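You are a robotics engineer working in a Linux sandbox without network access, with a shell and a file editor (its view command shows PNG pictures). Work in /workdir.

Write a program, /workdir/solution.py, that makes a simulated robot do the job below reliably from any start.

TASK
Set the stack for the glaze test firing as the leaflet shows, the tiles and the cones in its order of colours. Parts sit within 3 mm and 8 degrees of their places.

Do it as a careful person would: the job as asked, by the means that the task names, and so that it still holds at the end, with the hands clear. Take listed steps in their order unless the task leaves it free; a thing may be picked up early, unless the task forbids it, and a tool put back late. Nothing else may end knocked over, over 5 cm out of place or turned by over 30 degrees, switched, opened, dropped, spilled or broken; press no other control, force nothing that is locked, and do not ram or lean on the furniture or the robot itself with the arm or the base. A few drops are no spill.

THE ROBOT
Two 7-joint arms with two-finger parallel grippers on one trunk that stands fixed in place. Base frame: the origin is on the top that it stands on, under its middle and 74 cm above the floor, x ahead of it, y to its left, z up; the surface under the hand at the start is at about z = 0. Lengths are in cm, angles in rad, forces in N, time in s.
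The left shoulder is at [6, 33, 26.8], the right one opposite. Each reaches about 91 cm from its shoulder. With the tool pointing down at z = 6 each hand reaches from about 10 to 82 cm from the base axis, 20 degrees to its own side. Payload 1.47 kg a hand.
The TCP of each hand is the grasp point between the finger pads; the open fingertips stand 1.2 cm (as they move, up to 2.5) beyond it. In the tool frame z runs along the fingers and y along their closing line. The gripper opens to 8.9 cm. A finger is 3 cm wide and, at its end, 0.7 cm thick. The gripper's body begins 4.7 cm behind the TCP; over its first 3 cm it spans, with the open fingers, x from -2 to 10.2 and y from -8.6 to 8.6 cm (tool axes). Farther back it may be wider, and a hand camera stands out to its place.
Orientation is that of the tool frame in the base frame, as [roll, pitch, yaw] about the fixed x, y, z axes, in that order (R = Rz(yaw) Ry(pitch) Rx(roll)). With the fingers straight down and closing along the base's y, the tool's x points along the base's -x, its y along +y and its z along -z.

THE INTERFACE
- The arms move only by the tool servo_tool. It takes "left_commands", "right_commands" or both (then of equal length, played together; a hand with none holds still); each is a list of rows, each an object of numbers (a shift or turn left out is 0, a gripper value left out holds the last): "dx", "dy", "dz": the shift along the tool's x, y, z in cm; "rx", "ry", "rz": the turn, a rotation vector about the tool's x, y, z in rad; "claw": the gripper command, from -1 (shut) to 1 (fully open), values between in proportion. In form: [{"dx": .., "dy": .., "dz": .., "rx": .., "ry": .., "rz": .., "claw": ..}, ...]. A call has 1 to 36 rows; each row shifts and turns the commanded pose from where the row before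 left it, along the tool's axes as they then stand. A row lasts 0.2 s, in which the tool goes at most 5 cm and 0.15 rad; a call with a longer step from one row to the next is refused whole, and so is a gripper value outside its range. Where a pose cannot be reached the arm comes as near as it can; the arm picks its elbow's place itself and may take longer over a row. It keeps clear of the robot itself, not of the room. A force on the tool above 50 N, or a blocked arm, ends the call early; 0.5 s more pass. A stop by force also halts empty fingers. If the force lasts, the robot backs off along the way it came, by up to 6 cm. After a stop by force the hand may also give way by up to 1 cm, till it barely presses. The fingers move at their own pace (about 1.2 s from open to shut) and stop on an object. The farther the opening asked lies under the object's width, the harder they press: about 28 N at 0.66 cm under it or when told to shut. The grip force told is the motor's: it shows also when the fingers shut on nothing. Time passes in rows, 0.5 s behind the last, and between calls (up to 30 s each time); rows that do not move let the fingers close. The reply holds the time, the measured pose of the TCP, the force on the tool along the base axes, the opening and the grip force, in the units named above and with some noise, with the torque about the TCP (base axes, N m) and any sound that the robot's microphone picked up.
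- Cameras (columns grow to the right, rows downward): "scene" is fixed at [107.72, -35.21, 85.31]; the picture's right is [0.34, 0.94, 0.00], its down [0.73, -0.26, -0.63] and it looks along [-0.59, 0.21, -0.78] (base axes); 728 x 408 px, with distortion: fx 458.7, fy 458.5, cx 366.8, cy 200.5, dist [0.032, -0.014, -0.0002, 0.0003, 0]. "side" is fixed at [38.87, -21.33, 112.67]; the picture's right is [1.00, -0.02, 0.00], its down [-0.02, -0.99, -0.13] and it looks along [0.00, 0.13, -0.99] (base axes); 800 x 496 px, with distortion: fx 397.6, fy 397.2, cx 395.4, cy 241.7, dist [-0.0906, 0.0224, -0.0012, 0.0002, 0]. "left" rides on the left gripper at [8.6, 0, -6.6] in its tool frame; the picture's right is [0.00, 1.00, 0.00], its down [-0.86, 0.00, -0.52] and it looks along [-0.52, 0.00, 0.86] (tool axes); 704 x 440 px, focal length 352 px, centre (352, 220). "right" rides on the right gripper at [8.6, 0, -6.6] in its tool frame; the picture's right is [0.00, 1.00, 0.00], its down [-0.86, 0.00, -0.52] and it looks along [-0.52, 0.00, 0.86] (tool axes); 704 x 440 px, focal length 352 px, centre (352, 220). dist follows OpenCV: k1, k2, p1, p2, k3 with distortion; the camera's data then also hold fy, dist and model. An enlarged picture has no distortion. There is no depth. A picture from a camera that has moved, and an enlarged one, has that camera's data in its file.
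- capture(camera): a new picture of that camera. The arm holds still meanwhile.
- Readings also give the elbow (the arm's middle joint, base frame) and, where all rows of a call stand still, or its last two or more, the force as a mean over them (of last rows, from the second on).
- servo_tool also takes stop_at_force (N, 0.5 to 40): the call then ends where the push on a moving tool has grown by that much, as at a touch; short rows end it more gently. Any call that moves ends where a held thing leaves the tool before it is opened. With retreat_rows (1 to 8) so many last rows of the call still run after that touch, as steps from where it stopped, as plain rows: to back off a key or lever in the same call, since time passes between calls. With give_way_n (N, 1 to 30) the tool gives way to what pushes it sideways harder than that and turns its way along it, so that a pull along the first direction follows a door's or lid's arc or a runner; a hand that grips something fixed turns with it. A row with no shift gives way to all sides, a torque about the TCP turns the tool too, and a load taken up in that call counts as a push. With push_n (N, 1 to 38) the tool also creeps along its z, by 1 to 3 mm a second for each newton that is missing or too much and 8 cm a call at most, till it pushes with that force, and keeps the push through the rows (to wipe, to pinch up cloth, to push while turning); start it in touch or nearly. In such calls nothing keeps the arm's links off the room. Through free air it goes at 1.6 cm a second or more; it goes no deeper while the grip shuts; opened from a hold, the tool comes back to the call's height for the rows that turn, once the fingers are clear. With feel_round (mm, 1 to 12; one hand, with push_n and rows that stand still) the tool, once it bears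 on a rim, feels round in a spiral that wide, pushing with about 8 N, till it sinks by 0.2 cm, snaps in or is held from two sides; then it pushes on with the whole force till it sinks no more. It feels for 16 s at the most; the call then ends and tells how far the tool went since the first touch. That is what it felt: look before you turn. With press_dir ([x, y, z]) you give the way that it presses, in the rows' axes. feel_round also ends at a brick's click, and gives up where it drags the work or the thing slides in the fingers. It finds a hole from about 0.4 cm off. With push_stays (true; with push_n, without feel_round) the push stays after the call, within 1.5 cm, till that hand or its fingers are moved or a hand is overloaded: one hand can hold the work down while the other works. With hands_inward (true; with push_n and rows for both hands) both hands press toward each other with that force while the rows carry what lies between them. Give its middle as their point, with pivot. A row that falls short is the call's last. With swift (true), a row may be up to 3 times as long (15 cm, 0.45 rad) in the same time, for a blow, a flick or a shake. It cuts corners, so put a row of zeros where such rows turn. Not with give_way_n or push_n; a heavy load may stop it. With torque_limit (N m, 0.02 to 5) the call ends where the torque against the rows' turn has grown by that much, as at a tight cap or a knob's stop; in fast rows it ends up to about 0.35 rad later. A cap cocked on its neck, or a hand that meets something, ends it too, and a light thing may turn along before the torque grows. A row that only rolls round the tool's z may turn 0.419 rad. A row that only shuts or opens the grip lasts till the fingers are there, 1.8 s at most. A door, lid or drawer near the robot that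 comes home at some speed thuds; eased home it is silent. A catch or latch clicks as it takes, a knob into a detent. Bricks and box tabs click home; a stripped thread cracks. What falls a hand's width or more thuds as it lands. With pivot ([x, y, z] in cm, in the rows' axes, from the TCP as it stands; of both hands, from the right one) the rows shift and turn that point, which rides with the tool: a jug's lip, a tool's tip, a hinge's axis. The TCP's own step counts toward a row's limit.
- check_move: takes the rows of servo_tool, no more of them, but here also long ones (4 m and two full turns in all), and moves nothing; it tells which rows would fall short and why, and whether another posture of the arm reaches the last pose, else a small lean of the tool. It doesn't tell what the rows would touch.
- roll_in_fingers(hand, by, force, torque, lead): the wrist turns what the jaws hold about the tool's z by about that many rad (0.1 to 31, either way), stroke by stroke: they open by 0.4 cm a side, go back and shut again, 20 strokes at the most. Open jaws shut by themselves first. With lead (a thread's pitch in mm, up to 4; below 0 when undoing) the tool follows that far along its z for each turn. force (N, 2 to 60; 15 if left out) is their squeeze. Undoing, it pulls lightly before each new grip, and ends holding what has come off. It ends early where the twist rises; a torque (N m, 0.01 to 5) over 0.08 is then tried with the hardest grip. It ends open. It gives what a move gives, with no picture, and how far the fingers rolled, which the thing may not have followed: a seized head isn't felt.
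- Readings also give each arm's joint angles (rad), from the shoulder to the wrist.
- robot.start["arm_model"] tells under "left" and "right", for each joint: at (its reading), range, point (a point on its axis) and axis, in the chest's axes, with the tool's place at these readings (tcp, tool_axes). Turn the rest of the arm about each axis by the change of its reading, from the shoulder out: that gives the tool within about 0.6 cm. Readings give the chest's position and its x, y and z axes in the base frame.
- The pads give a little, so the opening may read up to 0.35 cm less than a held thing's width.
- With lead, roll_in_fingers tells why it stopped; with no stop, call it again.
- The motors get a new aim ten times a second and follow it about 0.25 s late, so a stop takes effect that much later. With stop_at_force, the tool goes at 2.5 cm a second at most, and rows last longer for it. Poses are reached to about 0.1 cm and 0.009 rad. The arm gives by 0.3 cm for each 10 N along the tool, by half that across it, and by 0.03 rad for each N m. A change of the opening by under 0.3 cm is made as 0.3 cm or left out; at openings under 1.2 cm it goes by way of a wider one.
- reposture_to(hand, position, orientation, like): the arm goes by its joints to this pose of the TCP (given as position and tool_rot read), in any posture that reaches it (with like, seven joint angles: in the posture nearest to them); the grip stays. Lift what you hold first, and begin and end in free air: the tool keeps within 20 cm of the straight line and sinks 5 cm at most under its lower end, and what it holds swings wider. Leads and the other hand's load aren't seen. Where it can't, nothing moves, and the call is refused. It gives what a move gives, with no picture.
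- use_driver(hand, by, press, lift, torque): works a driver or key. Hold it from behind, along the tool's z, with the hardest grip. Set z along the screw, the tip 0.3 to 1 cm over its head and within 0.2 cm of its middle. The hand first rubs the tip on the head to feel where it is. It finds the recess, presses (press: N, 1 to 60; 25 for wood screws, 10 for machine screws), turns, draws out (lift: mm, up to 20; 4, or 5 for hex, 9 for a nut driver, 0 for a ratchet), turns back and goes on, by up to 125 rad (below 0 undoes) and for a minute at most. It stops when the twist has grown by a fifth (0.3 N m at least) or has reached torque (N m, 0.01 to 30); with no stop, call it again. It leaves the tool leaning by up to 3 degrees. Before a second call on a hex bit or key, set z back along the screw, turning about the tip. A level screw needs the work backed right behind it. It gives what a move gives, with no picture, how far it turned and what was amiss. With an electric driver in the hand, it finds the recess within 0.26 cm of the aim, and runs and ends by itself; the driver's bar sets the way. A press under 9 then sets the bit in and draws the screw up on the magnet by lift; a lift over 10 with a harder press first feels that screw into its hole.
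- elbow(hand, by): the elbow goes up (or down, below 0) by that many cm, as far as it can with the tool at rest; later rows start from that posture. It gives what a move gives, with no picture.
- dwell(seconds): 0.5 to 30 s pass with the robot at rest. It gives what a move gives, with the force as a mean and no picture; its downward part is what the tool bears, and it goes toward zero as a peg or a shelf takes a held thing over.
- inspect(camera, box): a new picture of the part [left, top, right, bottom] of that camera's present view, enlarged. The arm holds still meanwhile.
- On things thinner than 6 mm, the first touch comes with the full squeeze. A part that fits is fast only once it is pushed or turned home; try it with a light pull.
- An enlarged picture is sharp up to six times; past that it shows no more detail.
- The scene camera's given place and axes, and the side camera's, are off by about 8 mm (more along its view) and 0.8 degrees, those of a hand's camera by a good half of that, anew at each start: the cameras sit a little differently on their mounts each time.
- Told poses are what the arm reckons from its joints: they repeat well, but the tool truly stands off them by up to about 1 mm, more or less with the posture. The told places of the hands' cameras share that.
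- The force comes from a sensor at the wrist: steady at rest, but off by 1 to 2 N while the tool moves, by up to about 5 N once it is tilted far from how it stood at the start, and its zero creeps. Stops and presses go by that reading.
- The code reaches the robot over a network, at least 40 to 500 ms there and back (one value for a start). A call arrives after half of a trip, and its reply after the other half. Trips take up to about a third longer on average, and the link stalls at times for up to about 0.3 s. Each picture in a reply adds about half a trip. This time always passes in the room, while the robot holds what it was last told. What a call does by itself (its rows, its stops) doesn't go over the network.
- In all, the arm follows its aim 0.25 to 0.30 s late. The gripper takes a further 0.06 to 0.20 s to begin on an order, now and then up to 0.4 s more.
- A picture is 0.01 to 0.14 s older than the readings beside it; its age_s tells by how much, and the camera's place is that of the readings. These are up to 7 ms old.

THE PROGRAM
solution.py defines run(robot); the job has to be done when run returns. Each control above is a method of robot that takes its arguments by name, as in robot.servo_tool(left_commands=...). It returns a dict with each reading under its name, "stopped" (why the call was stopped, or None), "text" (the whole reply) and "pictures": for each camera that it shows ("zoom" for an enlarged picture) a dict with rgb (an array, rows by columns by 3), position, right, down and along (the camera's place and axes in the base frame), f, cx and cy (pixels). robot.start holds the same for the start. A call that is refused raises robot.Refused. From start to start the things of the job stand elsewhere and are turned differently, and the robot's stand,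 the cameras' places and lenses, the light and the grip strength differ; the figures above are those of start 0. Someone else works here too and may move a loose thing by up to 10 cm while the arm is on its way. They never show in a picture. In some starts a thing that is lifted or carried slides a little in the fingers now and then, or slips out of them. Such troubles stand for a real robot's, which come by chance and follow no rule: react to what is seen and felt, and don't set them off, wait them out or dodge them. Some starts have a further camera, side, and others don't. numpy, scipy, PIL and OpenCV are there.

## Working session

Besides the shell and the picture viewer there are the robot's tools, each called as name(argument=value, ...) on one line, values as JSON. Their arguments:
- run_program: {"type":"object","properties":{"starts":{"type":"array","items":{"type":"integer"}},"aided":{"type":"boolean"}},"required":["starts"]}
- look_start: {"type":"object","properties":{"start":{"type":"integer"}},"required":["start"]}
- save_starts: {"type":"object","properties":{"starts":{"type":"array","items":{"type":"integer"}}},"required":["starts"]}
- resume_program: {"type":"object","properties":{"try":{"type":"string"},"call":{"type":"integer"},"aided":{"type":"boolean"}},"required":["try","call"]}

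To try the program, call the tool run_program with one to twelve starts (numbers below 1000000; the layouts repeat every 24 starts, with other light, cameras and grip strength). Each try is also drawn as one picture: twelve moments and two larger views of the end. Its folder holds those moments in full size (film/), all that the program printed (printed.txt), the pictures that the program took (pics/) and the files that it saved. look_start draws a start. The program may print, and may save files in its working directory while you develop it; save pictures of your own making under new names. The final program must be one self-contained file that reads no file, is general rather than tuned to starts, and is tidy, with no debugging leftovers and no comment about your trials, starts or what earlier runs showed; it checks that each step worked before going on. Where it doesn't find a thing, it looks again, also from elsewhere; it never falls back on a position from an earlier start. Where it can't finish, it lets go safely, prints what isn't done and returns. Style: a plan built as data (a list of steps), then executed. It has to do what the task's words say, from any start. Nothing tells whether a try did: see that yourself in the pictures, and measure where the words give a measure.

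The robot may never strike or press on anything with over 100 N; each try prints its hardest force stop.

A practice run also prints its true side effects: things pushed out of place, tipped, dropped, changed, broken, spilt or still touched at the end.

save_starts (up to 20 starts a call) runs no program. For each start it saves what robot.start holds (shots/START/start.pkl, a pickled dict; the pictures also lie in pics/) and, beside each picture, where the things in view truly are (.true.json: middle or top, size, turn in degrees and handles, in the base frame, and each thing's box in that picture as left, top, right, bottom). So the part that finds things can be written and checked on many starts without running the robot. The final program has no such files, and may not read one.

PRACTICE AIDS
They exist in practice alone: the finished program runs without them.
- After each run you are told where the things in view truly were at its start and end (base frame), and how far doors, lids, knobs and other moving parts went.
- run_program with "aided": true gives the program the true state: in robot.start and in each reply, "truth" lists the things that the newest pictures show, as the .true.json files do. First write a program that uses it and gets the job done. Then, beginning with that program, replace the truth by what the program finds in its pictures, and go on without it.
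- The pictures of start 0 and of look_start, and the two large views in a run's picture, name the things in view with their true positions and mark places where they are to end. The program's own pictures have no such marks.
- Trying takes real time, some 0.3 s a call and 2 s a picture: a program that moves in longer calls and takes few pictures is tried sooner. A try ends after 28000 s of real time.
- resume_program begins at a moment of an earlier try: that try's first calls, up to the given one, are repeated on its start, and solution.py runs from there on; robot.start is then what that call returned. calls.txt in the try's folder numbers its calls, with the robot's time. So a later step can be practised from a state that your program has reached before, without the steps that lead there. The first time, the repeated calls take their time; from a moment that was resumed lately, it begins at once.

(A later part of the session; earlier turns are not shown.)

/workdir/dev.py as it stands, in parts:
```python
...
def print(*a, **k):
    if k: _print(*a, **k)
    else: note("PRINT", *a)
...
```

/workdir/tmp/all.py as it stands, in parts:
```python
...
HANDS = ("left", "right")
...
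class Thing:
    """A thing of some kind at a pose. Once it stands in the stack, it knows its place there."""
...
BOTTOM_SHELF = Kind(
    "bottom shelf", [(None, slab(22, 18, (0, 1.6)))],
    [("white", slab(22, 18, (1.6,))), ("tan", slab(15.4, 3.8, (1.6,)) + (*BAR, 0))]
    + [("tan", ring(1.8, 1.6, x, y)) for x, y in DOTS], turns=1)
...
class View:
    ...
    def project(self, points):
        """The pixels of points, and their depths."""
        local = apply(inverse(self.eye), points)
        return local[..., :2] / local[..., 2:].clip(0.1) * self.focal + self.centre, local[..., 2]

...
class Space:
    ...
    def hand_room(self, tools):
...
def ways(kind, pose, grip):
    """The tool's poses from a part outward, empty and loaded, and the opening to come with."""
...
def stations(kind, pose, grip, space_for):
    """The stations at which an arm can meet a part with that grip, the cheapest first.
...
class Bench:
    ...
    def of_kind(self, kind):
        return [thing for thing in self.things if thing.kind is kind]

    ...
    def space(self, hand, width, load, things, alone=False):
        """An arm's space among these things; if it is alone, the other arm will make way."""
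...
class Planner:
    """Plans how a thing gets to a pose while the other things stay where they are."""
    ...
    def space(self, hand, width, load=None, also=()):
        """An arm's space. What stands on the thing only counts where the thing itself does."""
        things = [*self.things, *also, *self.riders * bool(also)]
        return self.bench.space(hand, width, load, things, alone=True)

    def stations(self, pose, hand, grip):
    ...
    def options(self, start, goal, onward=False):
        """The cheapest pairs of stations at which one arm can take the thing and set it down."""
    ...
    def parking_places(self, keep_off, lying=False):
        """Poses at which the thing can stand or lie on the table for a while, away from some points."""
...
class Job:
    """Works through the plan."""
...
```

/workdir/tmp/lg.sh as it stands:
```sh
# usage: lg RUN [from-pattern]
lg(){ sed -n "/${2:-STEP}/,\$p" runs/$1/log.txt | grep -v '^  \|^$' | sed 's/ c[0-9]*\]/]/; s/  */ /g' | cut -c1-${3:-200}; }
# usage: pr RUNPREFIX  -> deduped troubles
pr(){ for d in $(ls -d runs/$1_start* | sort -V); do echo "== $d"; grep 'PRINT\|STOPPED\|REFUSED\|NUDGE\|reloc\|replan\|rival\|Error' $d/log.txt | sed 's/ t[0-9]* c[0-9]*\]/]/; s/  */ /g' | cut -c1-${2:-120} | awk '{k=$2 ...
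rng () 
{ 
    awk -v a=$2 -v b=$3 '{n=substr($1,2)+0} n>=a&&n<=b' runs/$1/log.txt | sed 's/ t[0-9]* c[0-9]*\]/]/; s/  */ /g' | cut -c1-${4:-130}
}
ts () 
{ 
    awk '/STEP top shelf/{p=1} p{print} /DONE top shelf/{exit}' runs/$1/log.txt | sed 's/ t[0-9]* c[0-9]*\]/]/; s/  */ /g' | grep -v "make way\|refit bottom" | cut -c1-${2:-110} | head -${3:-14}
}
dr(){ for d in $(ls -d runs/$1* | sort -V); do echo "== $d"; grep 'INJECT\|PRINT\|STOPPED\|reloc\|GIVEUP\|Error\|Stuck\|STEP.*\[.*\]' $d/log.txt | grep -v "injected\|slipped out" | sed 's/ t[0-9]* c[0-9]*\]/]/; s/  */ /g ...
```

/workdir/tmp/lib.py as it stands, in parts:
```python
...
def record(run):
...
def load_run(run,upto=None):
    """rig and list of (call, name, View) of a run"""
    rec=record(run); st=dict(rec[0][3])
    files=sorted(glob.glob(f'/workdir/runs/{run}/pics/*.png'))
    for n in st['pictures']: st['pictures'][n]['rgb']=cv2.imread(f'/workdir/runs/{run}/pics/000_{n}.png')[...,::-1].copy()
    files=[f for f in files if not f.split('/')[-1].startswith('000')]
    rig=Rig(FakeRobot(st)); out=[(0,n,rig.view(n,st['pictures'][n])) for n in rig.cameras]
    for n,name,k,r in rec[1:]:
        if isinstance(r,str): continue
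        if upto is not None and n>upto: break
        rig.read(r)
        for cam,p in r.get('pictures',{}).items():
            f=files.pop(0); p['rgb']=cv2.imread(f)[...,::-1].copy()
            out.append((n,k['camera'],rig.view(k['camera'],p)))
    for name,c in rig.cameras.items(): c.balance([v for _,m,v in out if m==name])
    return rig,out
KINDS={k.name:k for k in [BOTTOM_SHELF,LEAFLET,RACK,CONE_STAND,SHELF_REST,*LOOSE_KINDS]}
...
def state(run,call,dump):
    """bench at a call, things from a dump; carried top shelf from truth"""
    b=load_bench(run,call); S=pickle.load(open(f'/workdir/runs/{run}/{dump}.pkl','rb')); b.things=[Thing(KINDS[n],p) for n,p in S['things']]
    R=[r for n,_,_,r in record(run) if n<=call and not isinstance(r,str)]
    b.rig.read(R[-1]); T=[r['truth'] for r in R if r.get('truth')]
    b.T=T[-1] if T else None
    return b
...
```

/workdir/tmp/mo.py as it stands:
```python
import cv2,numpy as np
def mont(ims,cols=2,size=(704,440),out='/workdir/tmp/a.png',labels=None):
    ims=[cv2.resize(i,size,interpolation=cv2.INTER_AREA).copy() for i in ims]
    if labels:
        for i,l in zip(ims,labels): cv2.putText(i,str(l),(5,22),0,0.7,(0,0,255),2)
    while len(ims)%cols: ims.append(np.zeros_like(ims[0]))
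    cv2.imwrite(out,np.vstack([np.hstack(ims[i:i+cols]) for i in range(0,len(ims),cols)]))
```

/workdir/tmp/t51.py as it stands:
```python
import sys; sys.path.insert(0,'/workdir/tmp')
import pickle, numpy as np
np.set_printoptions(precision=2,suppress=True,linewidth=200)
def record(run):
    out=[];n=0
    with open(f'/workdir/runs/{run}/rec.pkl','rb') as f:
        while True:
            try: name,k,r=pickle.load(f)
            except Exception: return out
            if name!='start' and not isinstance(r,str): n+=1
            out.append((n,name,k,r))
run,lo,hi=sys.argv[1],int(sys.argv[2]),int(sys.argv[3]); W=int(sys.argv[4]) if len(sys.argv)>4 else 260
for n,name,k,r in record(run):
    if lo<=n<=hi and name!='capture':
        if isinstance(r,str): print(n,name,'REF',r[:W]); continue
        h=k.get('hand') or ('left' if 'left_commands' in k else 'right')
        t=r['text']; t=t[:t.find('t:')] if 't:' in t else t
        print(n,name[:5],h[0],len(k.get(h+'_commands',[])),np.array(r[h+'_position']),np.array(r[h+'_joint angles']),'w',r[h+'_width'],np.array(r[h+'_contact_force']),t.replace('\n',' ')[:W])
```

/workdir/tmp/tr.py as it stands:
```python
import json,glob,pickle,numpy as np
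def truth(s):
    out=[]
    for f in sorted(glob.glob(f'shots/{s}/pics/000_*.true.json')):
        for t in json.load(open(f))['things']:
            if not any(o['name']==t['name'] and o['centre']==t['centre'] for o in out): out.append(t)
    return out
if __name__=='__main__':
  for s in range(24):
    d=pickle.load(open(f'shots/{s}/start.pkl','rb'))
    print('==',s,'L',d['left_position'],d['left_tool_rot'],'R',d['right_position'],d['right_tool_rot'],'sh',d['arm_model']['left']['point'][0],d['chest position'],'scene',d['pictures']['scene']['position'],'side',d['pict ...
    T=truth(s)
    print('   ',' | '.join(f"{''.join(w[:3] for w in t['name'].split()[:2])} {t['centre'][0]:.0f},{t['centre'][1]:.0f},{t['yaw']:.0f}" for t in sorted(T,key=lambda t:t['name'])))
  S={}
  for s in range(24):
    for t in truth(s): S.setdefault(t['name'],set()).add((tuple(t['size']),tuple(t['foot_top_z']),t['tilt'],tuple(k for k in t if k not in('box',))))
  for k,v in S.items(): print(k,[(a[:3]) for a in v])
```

View /workdir/tmp/a.png

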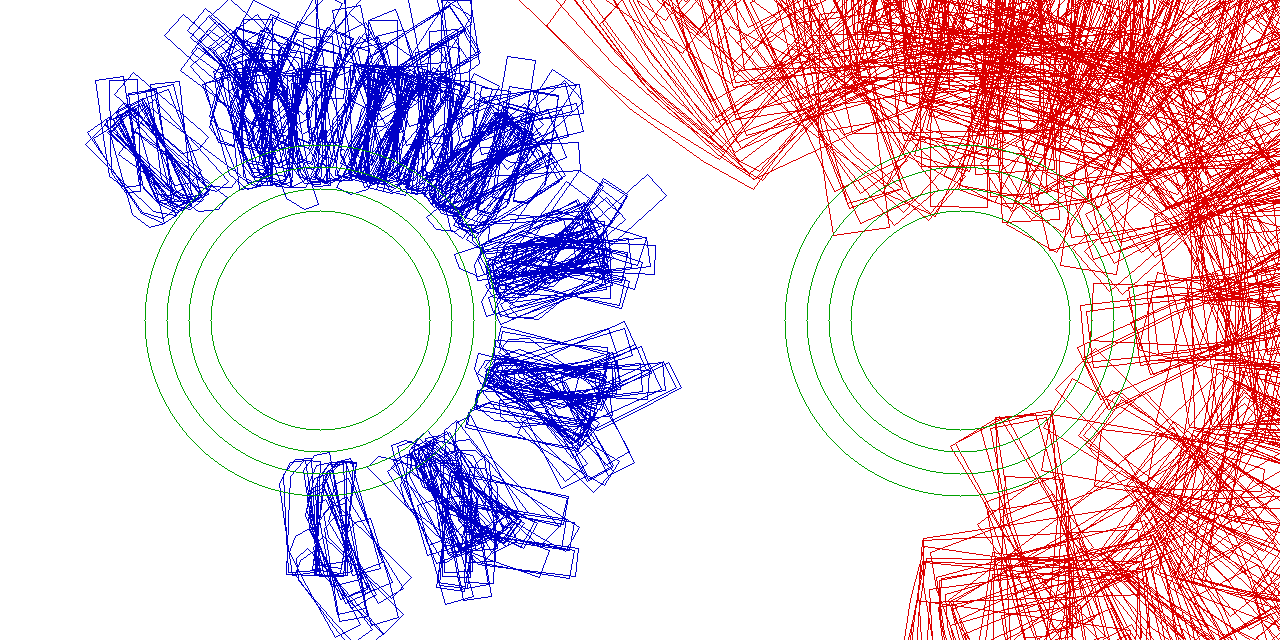

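```bash
cd /workdir; . tmp/lg.sh; rng 022_start28 526 571 150 | grep -v "refit bottom\|cover\|cone \[\|make way"; echo; rng 022_start28 377 438 150 | grep -v "refit bottom\|cover\|cone \[\|make way\|sought"
```

```text
[526] sought [(15.4, -16.7, 0.6, 0.0, 0.79), (15.5, -16.7, 0.5, 0.0, 0.86), (13.3, -17.1, 2.7, 1.0, 0.21), (13.4, -17.0, 3.0, 1.0, 0.31)]
[526] STEP pink cone right 20 [ 6.001 -74.07 0.52 ]
[533] track pink cone 0.84 0.88 99 [-0.05 -0.02] ERR[-0.08 -0. -0.01] -59.6
[535] track pink cone 0.82 0.85 99 [0.08 0.07] ERR[ 0. 0.07 -0.01] -59.5
[537] gripped 1.32 27.9 [-0.08 0.06 -0.05] [0.6, -0.5, 4.5]
[538] memorise 0.72 72 [ 0.01 -0. 0. ] [-0.002 0. 0.002] ERR[ 0.01 -0.01 0.11] -59.5
[540] PRINT pink cone: the pink cone has slipped out of the fingers.
[551] sought [(15.5, -16.9, 0.6, 0.0, 0.73), (15.6, -16.9, 0.5, 0.0, 0.77)]
[551] STEP pink cone right 60 [ 6.006 -74.186 0.52 ]
[556] track pink cone 0.82 0.87 99 [-0.05 -0. ] ERR[-0.06 0.01 -0.01] 59.9
[558] track pink cone 0.81 0.84 99 [0.09 0.03] ERR[ 0.02 0.06 -0.01] -59.9
[560] gripped 1.32 28.2 [-0.01 0.02 -0.03] [0.8, -0.8, 4.7]
[561] memorise 0.71 73 [ 0.01 -0. 0. ] [-0.002 0. 0.002] ERR[-0.01 0.05 0.13] -59.9
[563] PRINT pink cone: the pink cone has slipped out of the fingers.
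[571] sought [(15.6, -17.0, 0.6, 0.0, 0.8), (15.6, -17.0, 0.5, 0.0, 0.86)]
[571] PRINT pink cone: no way to reach the pink cone.
[571] PRINT pink cone: no way to reach the pink cone.
[571] PRINT pink cone: no way to reach the pink cone.
[571] PRINT pink cone: no way to reach the pink cone.
[571] PRINT pink cone: no way to reach the pink cone.
[571] GIVEUP pink cone the pink cone could not be set
[571] STEP grey cone right 3 direct

[377] STEP yellow cone right 5 [45. 31. 0.]
[380] track yellow cone 0.85 0.91 95 [-0.04 0.05] ERR[ 0.07 -0.03 -0.02] 60.0
[382] track yellow cone 0.86 0.83 95 [0.05 0.04] ERR[ 0.11 0.01 -0.02] 59.9
[384] gripped 1.28 27.3 [ 0.02 -0.02 -0.03] [1.2, 0.1, 0.0]
[385] memorise 0.62 67 [0.01 0.03 0.01] [ 0.001 0. -0.001] ERR[0.09 0.04 0.01] -59.4
[386] put right 4 3 table
[389] STOPPED reposture_to stopped (right hand): the held thing left the tool; the commanded pose is now the measured one
[389] PRINT yellow cone: the right arm was stopped: stopped (right hand): the held thing left the tool; the commanded pose is now the measured one.
[391] PRINT The yellow cone has slipped out of the fingers.
[399] STEP yellow cone left 5 [45. 31. 0.]
[405] track yellow cone 0.8 0.92 95 [0.02 0.04] ERR[-0.04 0.04 -0.02] 0.5
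[407] track yellow cone 0.84 0.92 95 [0.01 0.04] ERR[-0.03 0.08 -0.02] 0.5
[409] gripped 1.2 27.3 [ 0.03 -0.01 0.06] [0.5, -0.2, -0.6]
[410] memorise 0.87 64 [-0. -0.01 -0. ] [-0. 0. 0.002] ERR[-0.05 0.11 -0.06] -0.4
[411] put left 4 2 table
[413] STOPPED reposture_to stopped (left hand): the held thing left the tool; the commanded pose is now the measured one
[413] PRINT yellow cone: the left arm was stopped: stopped (left hand): the held thing left the tool; the commanded pose is now the measured one.
[415] PRINT The yellow cone has slipped out of the fingers.
[422] STEP yellow cone left 6 [36. 31. 0.]
[425] track yellow cone 0.82 0.92 95 [0.01 0.02] ERR[-0.07 -0.05 -0.02] 0.5
[427] track yellow cone 0.84 0.93 95 [ 0.02 -0. ] ERR[-0.05 -0.05 -0.02] 0.5
[429] gripped 0.68 27.7 [ 0.04 -0.03 0.03] [-1.0, -0.5, 6.5]
[432] PRINT yellow cone: the yellow cone is not gripped as planned.
[438] STEP yellow cone left 45 [36. 31. 0.]
```

```bash
cd /workdir && . tmp/lg.sh; for s in 29 30 31 33; do dr 022_start$s 110 50 | tail -16; done
```

```text
[138] INJECT lift green tile [43. 20.3 6. ]
[148] relocated green tile [ 0. 0. -5.4] 1.0 ERR[ 0.07 0.01 -0.02] -0.5
[222] INJECT lift prop [21.3 40.9 3.2]
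[235] prop 2: the prop does not go down.
[247] STOPPED reposture_to stopped (left hand): the held thing left the tool; the commanded pose is now the me
[247] prop 2: the left arm was stopped: stopped (left hand): the held thing left the tool; the commanded pose 
[256] relocated prop [-9. 11.6 -9.1] 0.0 ERR[0.07 0.01 0. ] 0.0
[256] STEP prop left 5 [36. 58. 0.]
[306] prop 3: the left arm does not get there.
[328] INJECT lift extension [26.6 30.1 6.6]
[339] relocated extension [-4.1 -5.6 -6.6] 1.0 ERR[-0. 0.05 0. ] 0.0
[370] INJECT travel extension [ 6.8 -6.9 14. ]
[384] relocated extension [ 7.6 -7.8 -14. ] 1.0 ERR[0.07 0.07 0. ] 0.0
[384] extension 2: no way to move the yellow cone aside.
 raise Stuck(f"the {step.name} could not be set")
<run_path>.Stuck: the extension 2 could not be set
== runs/022_start30
[77] INJECT lift blue tile [44. 24. 7.3]
[89] relocated blue tile [-0.2 0. -6.7] 1.0 ERR[-0.02 0.03 -0.02] 0.4
[125] INJECT travel green tile [34.7 2.4 11.5]
[135] relocated green tile [ 0. 0.1 -9.9] 1.0 ERR[-0.08 0.01 -0.02] -0.7
[364] INJECT lift top shelf [ 36.2 -30.1 5.6]
[368] top shelf: the hands find no place to meet.
 raise Stuck(f"the {step.name} could not be set")
<run_path>.Stuck: the top shelf could not be set
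== runs/022_start31
[110] INJECT lift red tile [44.4 29.2 5.8]
[120] relocated red tile [ 0. -0. -5.2] 1.0 ERR[ 0.06 0.02 -0.02] 0.3
[217] INJECT lift extension [ 7.8 22. 3.1]
[231] relocated extension [-0.1 0.4 -3.1] 1.0 ERR[0.04 0.03 0. ] 0.0
[350] INJECT lift top shelf [ 38.7 -23. 4.9]
[354] top shelf: the hands find no place to meet.
 raise Stuck(f"the {step.name} could not be set")
<run_path>.Stuck: the top shelf could not be set
[414] INJECT lift plaque [ 81. -15.2 3.2]
[425] relocated plaque [-0. 0.1 -3.1] 1.0 ERR[-0.01 0.1 0. ] -0.3
[461] INJECT lift yellow cone [79.5 -6.5 2.4]
[472] relocated yellow cone [ 0.8 1.1 -1.9] 0.0 ERR[-0.01 0.02 -0.01] 59.9
[472] STEP yellow cone right 18 [ 42.886 -30.866 0.52 ]
[482] yellow cone: the yellow cone is not gripped as planned.
[488] relocated yellow cone [ 0. -0.2 0. ] 0.0 ERR[-0.04 0.05 -0.01] -59.9
[488] STEP yellow cone right 58 [25.625 4.522 0.52 ]
[499] yellow cone: the yellow cone is not gripped as planned.
[505] relocated yellow cone [ 0. -0.1 -0. ] 0.0 ERR[ 0.02 0.11 -0.01] -59.2
[505] STEP grey cone right 3 [ 45. -22. 0.]
[514] INJECT lift grey cone [ 74.2 -14.6 2.5]
[527] yellow cone: the grey cone does not go down.
[554] GIVEUP yellow cone the yellow cone could not be set
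 raise Stuck(f"the {step.name} could not be set")
<run_path>.Stuck: the yellow cone could not be set
```

```bash
cd /workdir && . tmp/lg.sh; for s in 38 39 41; do dr 022_start$s 105 60 | grep -v "STEP prop\|STEP ext\|STOPPED" | tail -26; done
```

```text
== runs/022_start38
[88] INJECT lift green tile [41.4 14.4 8.1]
[102] relocated green tile [ 0. -0. -7.4] 1.0 ERR[ 0.03 0.02 -0.02] 0.9
[202] INJECT travel prop [ 47.8 -13.4 11. ]
[213] relocated prop [ -0.2 -0. -11.1] 1.0 ERR[-0.05 -0.17 -0.08] 0.0
[350] INJECT lift plaque [61.3 16.1 4.6]
[363] relocated plaque [-0.1 -0. -4.6] 1.0 ERR[-0.01 0.04 0. ] -0.3
[398] INJECT travel yellow cone [52.4 -2.4 18.9]
[420] relocated yellow cone [ 4.6 13.5 -18.4] 0.0 ERR[ 0.05 0.1 -0.01] 59.7
[420] STEP yellow cone left 10 [ 38. -28. 0.]
[569] INJECT travel cup [58.3 -0.4 24.9]
[592] relocated cup [ 17.5 15.3 -22.4] 0.0 
[592] STEP cup left 8 [ 31.936 -12.697 2.497]
[612] STEP cup right 2 [29. -1. 0.]
[621] cup: the cup is not where it was.
[629] relocated cup [-0.1 0.4 0. ] 0.0 
[629] STEP cup right 2 [ 32. -10. 0.]
[711] GIVEUP check of the upper level the yellow cone is not found again
== runs/022_start39
[68] INJECT lift setter [37.6 25.9 5.4]
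[79] relocated setter [ 0. -0. -5.4] 1.0 ERR[ 0.02 -0.02 0. ] 0.4
[128] INJECT travel green tile [43.1 12.2 10.5]
[140] relocated green tile [-0.6 -2.4 -7.1] 0.0 ERR[-0.05 0.06 -0.02] -35.6
[140] green tile: no way to reach the green tile.
[140] GIVEUP green tile the green tile could not be set
[149] INJECT lift red tile [46.2 28.2 5.3]
[159] relocated red tile [ 0. 0.1 -4.7] 1.0 ERR[-0.01 0.03 -0.02] 0.4
[205] prop 2: no way to move the green tile aside.
 raise Stuck(f"the {step.name} could not be set")
<run_path>.Stuck: the prop 2 could not be set
[458] INJECT lift yellow cone [ 4.8 -16.4 5.9]
[469] relocated yellow cone [-2.3 1.2 -5.4] 0.0 ERR[-0.08 0.04 -0.01] 59.9
[469] STEP yellow cone right 12 [ 39.253 -58.08 0. ]
[481] yellow cone: the yellow cone is not gripped as planned.
[488] relocated yellow cone [-0. -0. 0.] 0.0 ERR[-0.07 -0.04 -0.01] -59.6
[488] STEP yellow cone right 52 [ 42.095 -49.029 0. ]
[499] yellow cone: the yellow cone is not gripped as planned.
[507] relocated yellow cone [-0. 0. 0.] 0.0 ERR[-0.01 -0. -0.01] 59.8
[507] STEP yellow cone right 11 [ 40.493 -51.566 0.52 ]
[517] yellow cone: the right hand was stopped: stopped in row 5 (right hand): the held thing left the too
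[526] relocated yellow cone [ 0.2 -0. -2.4] 0.0 ERR[-0.1 -0.05 -0.01] -59.7
[526] STEP yellow cone right 19 [ 40.991 -51.819 0.52 ]
[537] yellow cone: the right hand was stopped: stopped in row 4 (right hand): the held thing left the too
[551] relocated yellow cone [ 0.4 -0.1 -2.3] 0.0 ERR[-0.02 0.06 -0.01] -59.3
[551] STEP yellow cone right 21 [ 40.244 -51.39 0.52 ]
[562] yellow cone: the right hand was stopped: stopped in row 4 (right hand): the held thing left the too
[572] relocated yellow cone [ 0.7 0. -2.3] 0.0 ERR[-0.02 -0. -0.01] -59.9
[572] STEP yellow cone right 28 [ 39.216 -49.871 0.52 ]
[593] STEP yellow cone right 5 [ 42.095 -49.029 0. ]
[603] yellow cone: the yellow cone is not gripped as planned.
[609] relocated yellow cone [0.1 0. 0. ] 0.0 ERR[ 0.09 0.08 -0.01] -59.7
[609] STEP yellow cone right 45 [ 42.095 -49.029 0. ]
[619] yellow cone: the yellow cone is not gripped as planned.
[619] GIVEUP yellow cone the yellow cone could not be set
[680] INJECT lift cup [40.8 38.4 6.6]
[691] relocated cup [ 0. -0.1 -6.6] 1.0 
```

```bash
cd /workdir
cat tmp/t38.py; . tmp/lg.sh; rng 022_start26 243 255 200 | tail -5; rng 022_start39 128 140 200 | tail -4; ls runs/022_start26/pics | sed -n 100,112p; python tmp/t51.py 022_start26 246 256 10 | cut -c1-60
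```

```text
from lib import *
run=sys.argv[1]; calls=list(map(int,sys.argv[2:]))
b=load_bench(run,max(calls)); _,vs=load_run(run,max(calls)); ims=[]
for (n,cam,_),v in zip(vs,b.views):
    if n in calls: ims+=[v.rgb[...,::-1],classes(v)]
mont(ims,2,(528,330))
[255] PRINT green tile: no way to reach the green tile.
[255] PRINT green tile: no way to reach the green tile.
[255] PRINT green tile: no way to reach the green tile.
[255] GIVEUP green tile the green tile could not be set
[255] STEP red tile left 14 direct
[140] PRINT green tile: no way to reach the green tile.
[140] PRINT green tile: no way to reach the green tile.
[140] GIVEUP green tile the green tile could not be set
[140] STEP red tile left 14 direct
114_right.png
116_right.json
116_right.png
151_right.json
151_right.png
153_right.json
153_right.png
190_right.json
190_right.png
192_right.json
192_right.png
194_right.json
194_right.png
246 servo l 1 [43.68 15.59 11.92] [ 2.07 -0.97 -1.47  2.31 -
247 servo l 1 [43.68 15.59 11.91] [ 2.07 -0.97 -1.47  2.31 -
248 repos l 0 [48.32 20.27 29.38] [ 1.76 -0.91 -1.17  2.06 -
250 repos l 0 [42.72  8.31 27.48] [ 2.3  -1.   -1.2   1.96 -
252 repos l 0 [51.47  9.86 28.8 ] [ 2.59 -1.01 -1.42  1.46 -
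254 repos l 0 [52.72 19.22 29.78] [ 1.76 -0.69 -1.19  2.06 -
256 servo l 1 [52.74 19.19 29.78] [ 1.76 -0.69 -1.19  2.05 -
```

```bash
cd /workdir/tmp && cat > t56.py <<'EOF'
from lib import *
# crops round a point: RUN:call,call:x,y,z ...
ims=[]
for a in sys.argv[1:]:
    run,calls,p=a.split(':'); calls=list(map(int,calls.split(','))); p=np.array(list(map(float,p.split(','))))
    _,vs=load_run(run,max(calls))
    for n,cam,v in vs:
        if n in calls:
            u=v.project(p[None])[0][0]; ims.append(cv2.resize(cv2.getRectSubPix(v.rgb[...,::-1].copy(),(160,140),tuple(map(float,u))),(400,350),interpolation=cv2.INTER_CUBIC))
mont(ims,3,(400,350))
EOF
python t51.py 022_start39 131 141 1 | cut -c1-20; python t56.py 022_start26:249,251,253:43.6,16.3,3 022_start39:134,136,138:41.9,6.9,3
```

```text
131 servo l 1 [43.12
132 servo l 1 [43.12
133 repos l 0 [41.97
135 repos l 0 [33.23
137 repos l 0 [46.05
139 repos l 0 [43.47
141 servo l 1 [43.46
```

View /workdir/tmp/a.png

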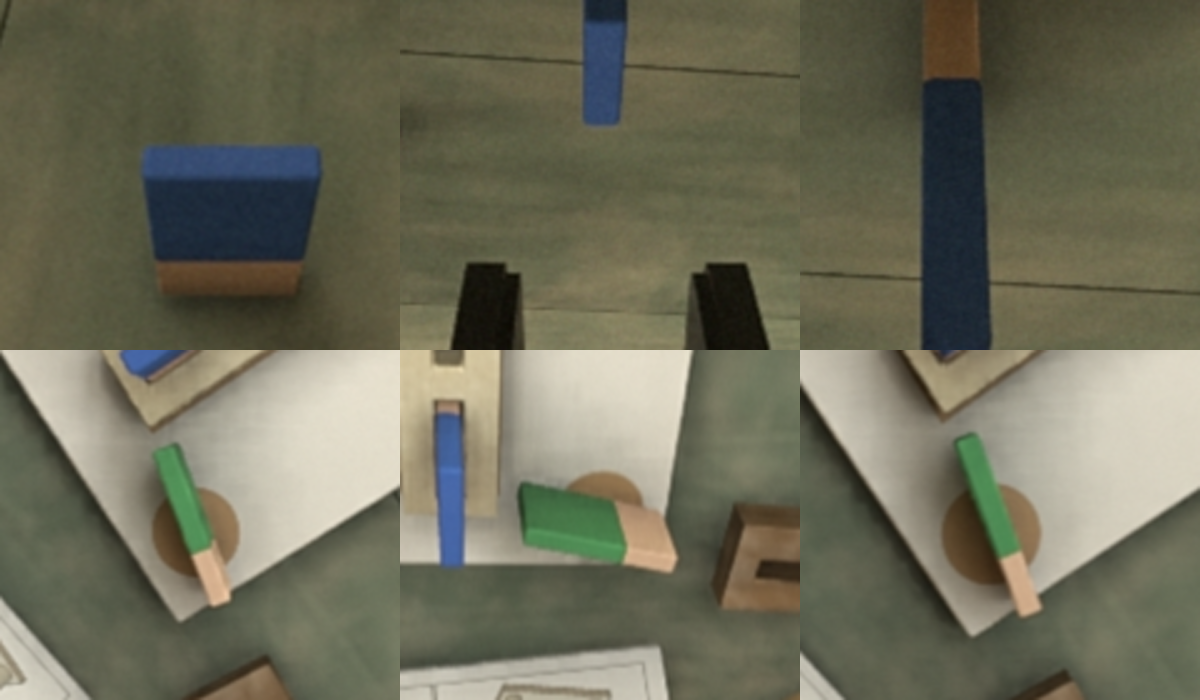

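```bash
cd /workdir/tmp && ls ../runs/022_start26/pics/*.png | wc -l; ls ../runs/022_start26/pics/ | grep png | tr '\n' ' ' | cut -c1-900; python - <<'EOF'
import sys
sys.argv=['x']
from lib import *
R=record('022_start26'); print(sum(1 for r in R if r[1] in('capture','inspect')), [r[0] for r in R if r[1] in('capture','inspect')][60:75])
EOF
```

```text
274
000_left.png 000_right.png 000_scene.png 000_side.png 005_right.png 007_right.png 010_left.png 012_right.png 015_left.png 017_right.png 020_left.png 023_left.png 025_left.png 028_left.png 030_left.png 034_right.png 036_right.png 039_right.png 041_right.png 044_right.png 045_zoom.png 049_left.png 052_left.png 055_left.png 065_left.png 068_left.png 070_left.png 078_right.png 080_right.png 084_right.png 088_right.png 090_right.png 096_right.png 1003_left.png 1005_left.png 1007_left.png 100_right.png 1010_left.png 1012_left.png 1015_left.png 1019_left.png 1021_left.png 1027_left.png 1029_left.png 102_right.png 1031_left.png 1033_left.png 1035_right.png 106_right.png 114_right.png 116_right.png 151_right.png 153_right.png 190_right.png 192_right.png 194_right.png 198_right.png 200_right.png 203_right.png 207_right.png 211_right.png 213_right.png 215_right.png 217_right.png 219_right.png 221_r
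270 [222, 225, 227, 229, 232, 237, 239, 242, 249, 251, 253, 255, 258, 260, 263]
```

```bash
cd /workdir/tmp && sed -i "s#files=sorted(glob.glob(f'/workdir/runs/{run}/pics/\*.png'))#files=sorted(glob.glob(f'/workdir/runs/{run}/pics/*.png'),key=lambda f:int(f.split('/')[-1].split('_')[0]))#" lib.py && python t56.py 022_start26:249,251,253:43.6,16.3,3 && cat > t57.py <<'EOF'
from lib import *
run,call,dump,name=sys.argv[1],int(sys.argv[2]),sys.argv[3],sys.argv[4]
b=state(run,call,dump); th=b.of_kind(KINDS[name])[0]; print(th.pose)
pl=Planner(b,th); print('fallen',pl.fallen,len(pl.grips))
for g in pl.grips[:60]:
    print(round(g.cost,1),round(g.width,2),[len(pl.stations(th.pose,h,g)) for h in HANDS],end='; ')
EOF
ls ../runs/022_start39/*.pkl; python t57.py 022_start39 140 "after_green tile" "green tile"
```

```text
../runs/022_start39/after_blue tile.pkl
../runs/022_start39/after_check of the setter.pkl
../runs/022_start39/after_green tile.pkl
../runs/022_start39/after_prop 1.pkl
../runs/022_start39/after_red tile.pkl
../runs/022_start39/after_setter.pkl
../runs/022_start39/rec.pkl
../runs/022_start39/survey.pkl
[[ 0.    -0.976 -0.218 42.502]
 [ 0.     0.218 -0.976  9.864]
 [ 1.     0.     0.     3.375]
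 [ 0.     0.     0.     1.   ]]
fallen True 28
0 0.77 [0, 0]; 0 0.77 [0, 0]; 0 0.77 [0, 0]; 0 0.77 [0, 0]; 0 0.77 [0, 0]; 0 0.77 [0, 0]; 0 0.77 [86, 73]; 0 0.77 [81, 77]; 5.0 0.77 [90, 68]; 5.0 0.77 [95, 63]; 6.7 0.77 [107, 29]; 6.7 0.77 [104, 43]; 6.7 0.77 [82, 72]; 6.7 0.77 [80, 76]; 8.5 0.77 [125, 0]; 8.5 0.77 [123, 0]; 8.5 0.77 [0, 0]; 8.5 0.77 [0, 0]; 12.9 5.95 [0, 0]; 12.9 5.95 [0, 0]; 14.6 5.95 [0, 0]; 14.6 5.95 [0, 0]; 14.6 5.95 [0, 0]; 14.6 5.95 [0, 0]; 16.3 5.95 [0, 0]; 16.3 5.95 [0, 0]; 16.3 5.95 [0, 0]; 16.3 5.95 [0, 0]; 
```

View /workdir/tmp/a.png

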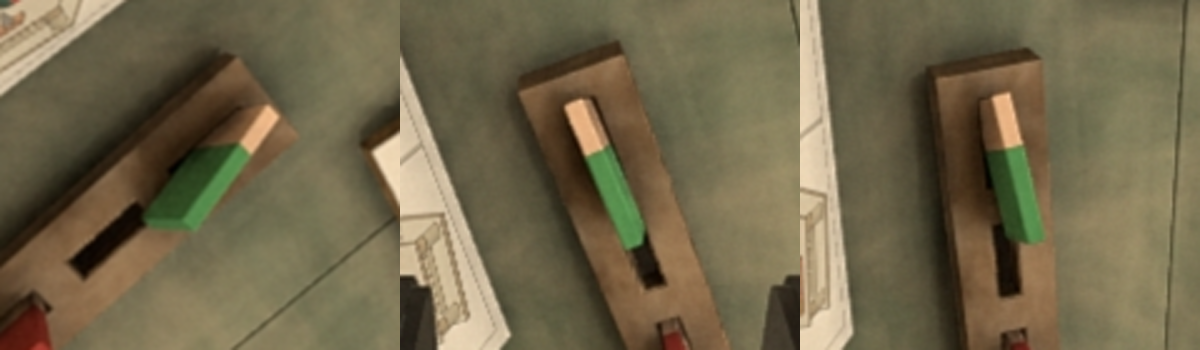

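```bash
cd /workdir && . tmp/lg.sh; rng 022_start26 255 255 400 | head -14; cat src/45_fit.py
```

```text
[255] green tile [(44.0, 17.0, 0.81)]
[255] green tile [(43.0, 21.0, 0.95), (43.0, 21.0, 0.94), (44.0, 17.0, 0.64)]
[255] green tile [(43.0, 21.0, 0.96), (44.0, 13.0, 0.93)]
[255] sought [(43.5, 17.7, 2.8, 0.9, 0.54), (43.6, 17.4, 3.6, 1.0, 0.4), (43.4, 18.2, 4.2, -0.4, 0.51), (43.4, 17.9, 3.7, 0.0, 0.39)]
[255] relocated green tile [-0.3 3.3 -6.6] 0.9 ERR[-0.15 1.4 -0.6 ] 4.6
[255] PRINT green tile: no way to reach the green tile.
[255] PRINT green tile: no way to reach the green tile.
[255] PRINT green tile: no way to reach the green tile.
[255] PRINT green tile: no way to reach the green tile.
[255] PRINT green tile: no way to reach the green tile.
[255] PRINT green tile: no way to reach the green tile.
[255] PRINT green tile: no way to reach the green tile.
[255] GIVEUP green tile the green tile could not be set
[255] STEP red tile left 14 direct
# ------------------------------------------------------------ finding and measuring things

def edges_in_view(view, kind, pose, screens, outline_only=False):
    """The edge points of a thing that a view shows: their numbers, their places, their
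    outward normals in the picture, and the share of the outline that they make up."""
    edges, eye = kind.edges, view.eye
    local = (inverse(pose) @ eye)[:3, 3]
    facing = (edges.faces[..., :3] @ local + edges.faces[..., 3] > 0).sum(1)
    if outline_only:
        index = np.flatnonzero((facing == 1) & (edges.colours != ""))
        index = index[::len(index) // 90 + 1]
    else:
        sharp = np.sum(edges.faces[:, 0, :3] * edges.faces[:, 1, :3], axis=1) < 0.6
        index = np.flatnonzero((facing == 1) | (facing == 2) & sharp)
    whole = len(index)
    for solid in kind.solids:
        index = index[~solid.hides(local, edges.points[index], -0.02)]
    index = index[view.sees(apply(pose, edges.points[index]), screens)]
    across = np.cross(edges.points[index] - local, edges.lines[index])
    across *= np.sign(np.sum(across * (local - edges.middles[index]), axis=1))[:, None]
    normals = across @ pose[:3, :3].T @ eye[:3, :2]
    normals /= length(normals)[:, None] + 1e-9
    colours = np.where(facing[index] == 1, edges.colours[index], "")
    return index, apply(pose, edges.points[index]), normals, colours, len(index) / max(whole, 1)


def match(kind, pose, shifts, views, screens, slack):
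    """How well the colours in the views agree with the pose after each shift; 1 at best."""
    total, weight = np.zeros(len(shifts)), 0.15
    for view in views:
        index, points, normals, colours, share = edges_in_view(view, kind, pose, screens, True)
        if len(index) < 6:
            continue
        inward = apply(pose, kind.edges.middles[index]) - points
        pixels, depth = view.project(points + shifts[:, None])
        outer = pixels + normals * np.maximum(2.5, slack * view.focal[0] / depth.clip(2))[..., None]
        depths = np.minimum(np.where(index % 2, 1.5, 4) * slack / length(inward), 0.5)
        inner = view.project(points + inward * depths[:, None] + shifts[:, None])[0]
        agreement = np.zeros(depth.shape)
        for colour in set(colours):
            own = colours == colour
            agreement[:, own] = view.chance(colour, inner[:, own]) - view.chance(colour, outer[:, own])
        total += share * agreement.mean(1)
        weight += share
    return total / weight


def trace(view, pixels, normals, colours, reach):
    """How far along each normal the nearest strong edge lies (pixels), and how clear it is."""
    step = max(0.5, reach / 10)
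    offsets = np.arange(-int(reach / step) - 5, int(reach / step) + 6) * step
    line = pixels[:, None] + offsets[:, None] * normals[:, None]
    aside = normals[:, None, ::-1] * (-1.3, 1.3)
    rgb = pick(view.rgb, np.stack([line - aside, line, line + aside])).mean(0)
    contrast = rgb @ np.array([(0.33, 0.34, 0.33), (1.2, -1.2, 0), (0, 1, -1)]).T
    slope = length(gaussian_filter1d(contrast, max(1.0, 0.9 / step), axis=1, order=1)) / step
    merit = np.sqrt(slope) * np.exp(-(offsets / reach) ** 2 / 2)
    for colour in set(colours) - {""}:
        own = colours == colour
        chance = view.chance(colour, line[own])
        merit[own] *= 0.4 + (np.roll(chance, 5, axis=1) - np.roll(chance, -5, axis=1)).clip(0)
    peak = (slope > np.roll(slope, 1, axis=1)) & (slope >= np.roll(slope, -1, axis=1))
    merit *= peak & (np.abs(offsets) <= reach)
    best, rows = merit.argmax(1).clip(1, len(offsets) - 2), np.arange(len(pixels))
    before, top, after = (slope[rows, best + k] for k in (-1, 0, 1))
    finer = (after - before) / (2 * (2 * top - before - after).clip(1e-6))
    clear = ((top * max(1, step) - 1.2) / 3).clip(0, 1) * (merit[rows, best] > 0)
    return offsets[best] + step * finer.clip(-0.5, 0.5), clear


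def freedom(spreads, about=np.eye(4)):
    """The twists by which a pose may be off, from six spreads along and about some axes."""
    axes, point = about[:3, :3], about[:3, 3]
    return np.block([[axes, np.cross(point, axes.T).T], [np.zeros((3, 3)), axes]]) * spreads


def stands_round(thing):
    """Whether a turn about the upright leaves a thing the same."""
    return not thing.kind.turns and abs(thing.pose[2, 2]) > 0.9


def on_table(thing, shift, turn):
    """The freedom of a thing that lies on something level."""
    spreads = (shift, shift, 0, 0, 0, 0 if stands_round(thing) else turn)
    return freedom(spreads, inverse(thing.pose) @ at(*thing.middle))


def fit(things, views, others, freedoms, reaches=(0.6, 0.3, 0.15)):
    """Moves the things, views and cameras in freedoms until the edges meet those seen.

    Returns for each thing the share of its visible edge points that were met, and their count.
    """
    slots = {block: slice(6 * n, 6 * n + 6) for n, block in enumerate(freedoms)}
    state, support = np.zeros(6 * len(slots)), {}
    for reach in reaches:
        rows, misses, weights, scales, owners = [np.zeros((0, len(state)))], [[]], [[]], [[]], []
        for thing in things:
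            rest = [other for other in dict.fromkeys([*things, *others]) if other is not thing]
            alike = [other for other in rest if (thing.kind, other.kind) == (TOP_SHELF, BOTTOM_SHELF)]
            screens = Screens(solids_of(rest), backdrops=solids_of(alike))
            for view in views:
                index, points, normals, colours, _ = edges_in_view(view, thing.kind, thing.pose, screens)
                if len(index) < 3:
                    continue
                pixels, depth = view.project(points)
                size = depth / view.focal[0]
                miss, clear = trace(view, pixels, normals, colours, max(2.5, reach / np.median(size)))
                local = apply(inverse(view.eye), points)
                pull = np.c_[normals, -np.sum(normals * local[:, :2], axis=1) / depth]
                own = pull @ view.eye[:3, :3].T @ thing.pose[:3, :3]
                by_view = -np.c_[pull, np.cross(local, pull)]
                row = np.zeros((len(index), len(state)))
                for block, slope in ((thing, np.c_[own, np.cross(thing.kind.edges.points[index], own)]),
                                     (view, by_view), (view.camera, by_view)):
                    if block in slots:
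                        row[:, slots[block]] = slope @ freedoms[block]
                rows.append(row)
                misses.append(miss * size)
                weights.append(clear * np.where((colours == "") & (reach > 0.35), 0.2, 1))
                scales.append(np.hypot(0.025, 0.6 * size))
                owners += [thing] * len(index)
        rows, misses, weights, scales = map(np.concatenate, (rows, misses, weights, scales))
        step = np.zeros(len(state))
        for blur in reach * np.array([1, 0.5, 0.25, 0.1, 0.1]):
            trust = weights / (1 + (misses - rows @ step) ** 2 / (scales ** 2 + blur ** 2)) ** 2
            weighted = rows.T * trust / (2 * scales) ** 2
            step = np.linalg.solve(weighted @ rows + np.eye(len(state)), weighted @ misses - state)
        state += step
        for block, slot in slots.items():
            block.pose = block.pose @ twist(freedoms[block] @ step[slot])
        met = weights * np.exp(-((misses - rows @ step) / scales) ** 2 / 4)
        for thing in things:
            own = np.array([owner is thing for owner in owners], bool)
            support[thing] = Support(met[own].sum() / (own.sum() + 3), own.sum())
    return support


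Support = namedtuple("Support", "share count")


def as_seen(thing, view, others):
    """A thing's kind with only the edge points that a view shows clearly, each just where it shows."""
    index, points, normals, colours, _ = edges_in_view(view, thing.kind, thing.pose, Screens(solids_of(others)))
    if len(index) < 10:
        return thing.kind
    pixels, depth = view.project(points)
    size = depth / view.focal[0]
    miss, clear = trace(view, pixels, normals, colours, max(2.5, 0.2 / np.median(size)))
    points = points + (normals * (miss * size)[:, None]) @ view.eye[:3, :2].T
    kind = copy.copy(thing.kind)
    edges = Edges(*(column[index] for column in kind.edges))._replace(points=apply(inverse(thing.pose), points))
    kind.edges, kind.solids = Edges(*(column[clear > 0.4] for column in edges)), []
    return kind


def grid(step, count):
    """Level shifts on a square grid."""
    steps = np.arange(-count, count + 1) * step
    return box(steps, steps, (0,))


def search(kind, pose, views, others, spread, turns):
    """The best match for the pose, after level shifts up to spread and those turns about
    the upright through its middle, as (score, thing)."""
    screens = Screens(solids_of(others))
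    thing = Thing(kind, pose)
    views = [view for view in views if view.frames(apply(pose, kind.corners)).any()]
    for step in spread / 5 / 3 ** np.arange(2 + (spread > 6)):
        shifts, pivot = grid(step, 5), at(*thing.middle)
        poses = [pivot @ at(yaw=turn) @ inverse(pivot) @ thing.pose for turn in turns]
        scores = np.array([match(kind, p, shifts, views, screens, 0.7 * step) for p in poses])
        turn, shift = np.unravel_index(scores.argmax(), scores.shape)
        thing.pose = at(*shifts[shift]) @ poses[turn]
        turns = np.arange(-2, 3) * (turns[1] - turns[0]) / 2.5 if len(turns) > 1 else [0]
    return scores.max(), thing


def all_turns(kind, pose):
    """Turns about the upright that cover every look of a thing that lies like this."""
    count = kind.turns if pose[2, 2] > 0.9 else 1
    return np.arange(0, 2 * np.pi / count - 0.01, np.pi / 15) if count else [0.0]


def settle(thing, views, others):
    """Fits a thing's edges, also with the turns that its colours do not tell apart."""
    turns = {PLAQUE: (0, np.pi)}.get(thing.kind, (0,))
    if thing.kind.turns == 3 and thing.pose[2, 2] > 0.9:
        turns = np.arange(4) * np.pi / 6
    results, others = [], [other for other in others if other is not thing]
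    reaches = [reach for reach in (2, 1.2, 0.6, 0.3, 0.15, 0.15) if reach < max(1, thing.kind.radius / 10)]
    for turn in turns:
        trial = Thing(thing.kind, thing.pose @ at(yaw=turn))
        support = fit([trial], views, others, {trial: on_table(trial, 2, 0.5)}, reaches)[trial]
        results.append((support, trial.pose))
    support, thing.pose = max(results, key=lambda result: result[0].share)
    return support


def chart(colour, views, area):
    """How much the views agree that each point of a grid has that colour."""
    votes, seen = np.zeros(area.shape[:2]), np.full(area.shape[:2], 0.3)
    coarse = area[1::3, 1::3]
    for view in views:
        sees = np.uint8(view.sees(coarse.reshape(-1, 3)).reshape(coarse.shape[:2]))
        sees = cv2.resize(sees, area.shape[1::-1], interpolation=cv2.INTER_NEAREST)
        votes += sees * view.chance(colour, view.project(area)[0])
        seen += sees
    return votes / seen


def spots(kind, stand, turns, views, area):
    """The places in an area (a grid of points) where a thing's colours gather, best first."""
    steps = np.array([area[1, 0] - area[0, 0], area[0, 1] - area[0, 0]])[:, :2]
    half = int((length(apply(stand, kind.corners)[:, :2]).max() + 2.5) / length(steps[0]))
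    cells = np.moveaxis(np.mgrid[-half:half + 1, -half:half + 1], 0, -1) @ steps
    fields, charts = np.zeros((len(turns), *area.shape[:2])), {}
    for colour, corners in kind.patches:
        corners = apply(stand, corners)
        key = colour, corners[:, 2].mean().round(1)
        if key not in charts:
            charts[key] = chart(colour, views, area + (0, 0, key[1]))
        for field, turn in zip(fields, turns):
            sides = ConvexHull(apply(at(yaw=turn), corners)[:, :2]).equations
            outside = (cells @ sides[:, :2].T + sides[:, 2]).max(-1)
            inner, outer = outside < 0.2, (outside > 0.5) & (outside < 2.5)
            stencil = inner / inner.sum() - outer / outer.sum()
            field += cv2.filter2D(charts[key], -1, stencil, borderType=cv2.BORDER_CONSTANT)
    field = fields.max(0) / len(kind.patches)
    peaks = (field > 0.12) & (field == cv2.dilate(field, np.ones((7, 7))))
    return area[peaks][np.argsort(-field[peaks])]


def overlaps(thing, solids):
    """Whether the core of a thing lies in any of the solids."""
    core = apply(thing.pose, (thing.kind.corners + thing.kind.middle) / 2)
    return nearest(solids, np.vstack([core, thing.middle]), 1).min() < -0.1


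def find(kind, stands, views, others, area, count=1, turns=None):
    """The best matches in the area for things of a kind that lie in one of these ways."""
    matches = []
    larger = solids_of(other for other in others if other.kind.radius >= kind.radius)
    for stand in stands:
        angles = turns or all_turns(kind, stand)
        places = spots(kind, stand, angles, views, area)
        off_the_robot = nearest(views[0].screens.solids, places + (0, 0, 0.5), 2) > 0.8
        poses = [at(*place) @ stand for place in places[off_the_robot]]
        poses = [pose for pose in poses if not overlaps(Thing(kind, pose), larger)]
        matches += [search(kind, pose, views, others, max(1.5, 0.3 * kind.radius), angles)
                    for pose in poses[:count + 3]]
    found = []
    for score, thing in sorted(matches, key=lambda pair: -pair[0])[:count + 3]:
        if score > 0.25:
            support = settle(thing, views, others)
            if support.share > 0.3 and not overlaps(thing, solids_of(others)):
                found.append((score + support.share, thing))
    best = []
    note("   ", kind.name, [(*t.pose[:2, 3].round(), round(s, 2)) for s, t in found])  #D
    for score, thing in sorted(found, key=lambda pair: -pair[0]):
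        if len(best) < count and not overlaps(thing, solids_of(best)):
            thing.score = score  #D
            best.append(thing)
    return best
```

```bash
cd /workdir/tmp && cat > t57.py <<'EOF'
from lib import *
run,call,dump,name=sys.argv[1],int(sys.argv[2]),sys.argv[3],sys.argv[4]
b=state(run,call,dump); th=b.of_kind(KINDS[name])[0]
pl=Planner(b,th); S=b.of_kind(BOTTOM_SHELF)[0].middle
for p in pl.parking_places([S])[:8]:
    print(p[:3,3].round(), [[len(pl.stations(p,h,g)) for h in HANDS] for g in pl.grips[6:10]],len(pl.options(th.pose,p)))
g=pl.grips[6]; T=p@g.tool; print(T)
for g in pl.grips[6:8]:
  e,l,o=ways(th.kind,p,g); print(pl.space('left',o,None,[Thing(th.kind,p)]).hand_room(np.array(e)))
EOF
python t57.py 022_start39 140 "after_green tile" "green tile"
```

```text
[ 42. -53.   0.] [[0, 0], [0, 0], [0, 0], [0, 0]] 0
[ 42. -53.   0.] [[0, 0], [0, 0], [0, 0], [0, 0]] 0
[ 36. -59.   0.] [[0, 0], [0, 0], [0, 0], [0, 0]] 0
[ 36. -59.   0.] [[0, 0], [0, 0], [0, 0], [0, 0]] 0
[ 48. -47.   0.] [[0, 0], [0, 0], [0, 0], [0, 0]] 0
[ 48. -47.   0.] [[0, 0], [0, 0], [0, 0], [0, 0]] 0
[57. 43.  0.] [[0, 0], [0, 0], [0, 0], [0, 0]] 0
[57. 43.  0.] [[0, 0], [0, 0], [0, 0], [0, 0]] 0
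[[-0.033 -0.992 -0.124 57.219]
 [-0.257  0.128 -0.958 44.689]
 [ 0.966  0.    -0.259  3.632]
 [ 0.     0.     0.     1.   ]]
[-0.248  0.715  0.898  2.6  ]
[-5.589 -3.089 -2.183 -1.277]
```

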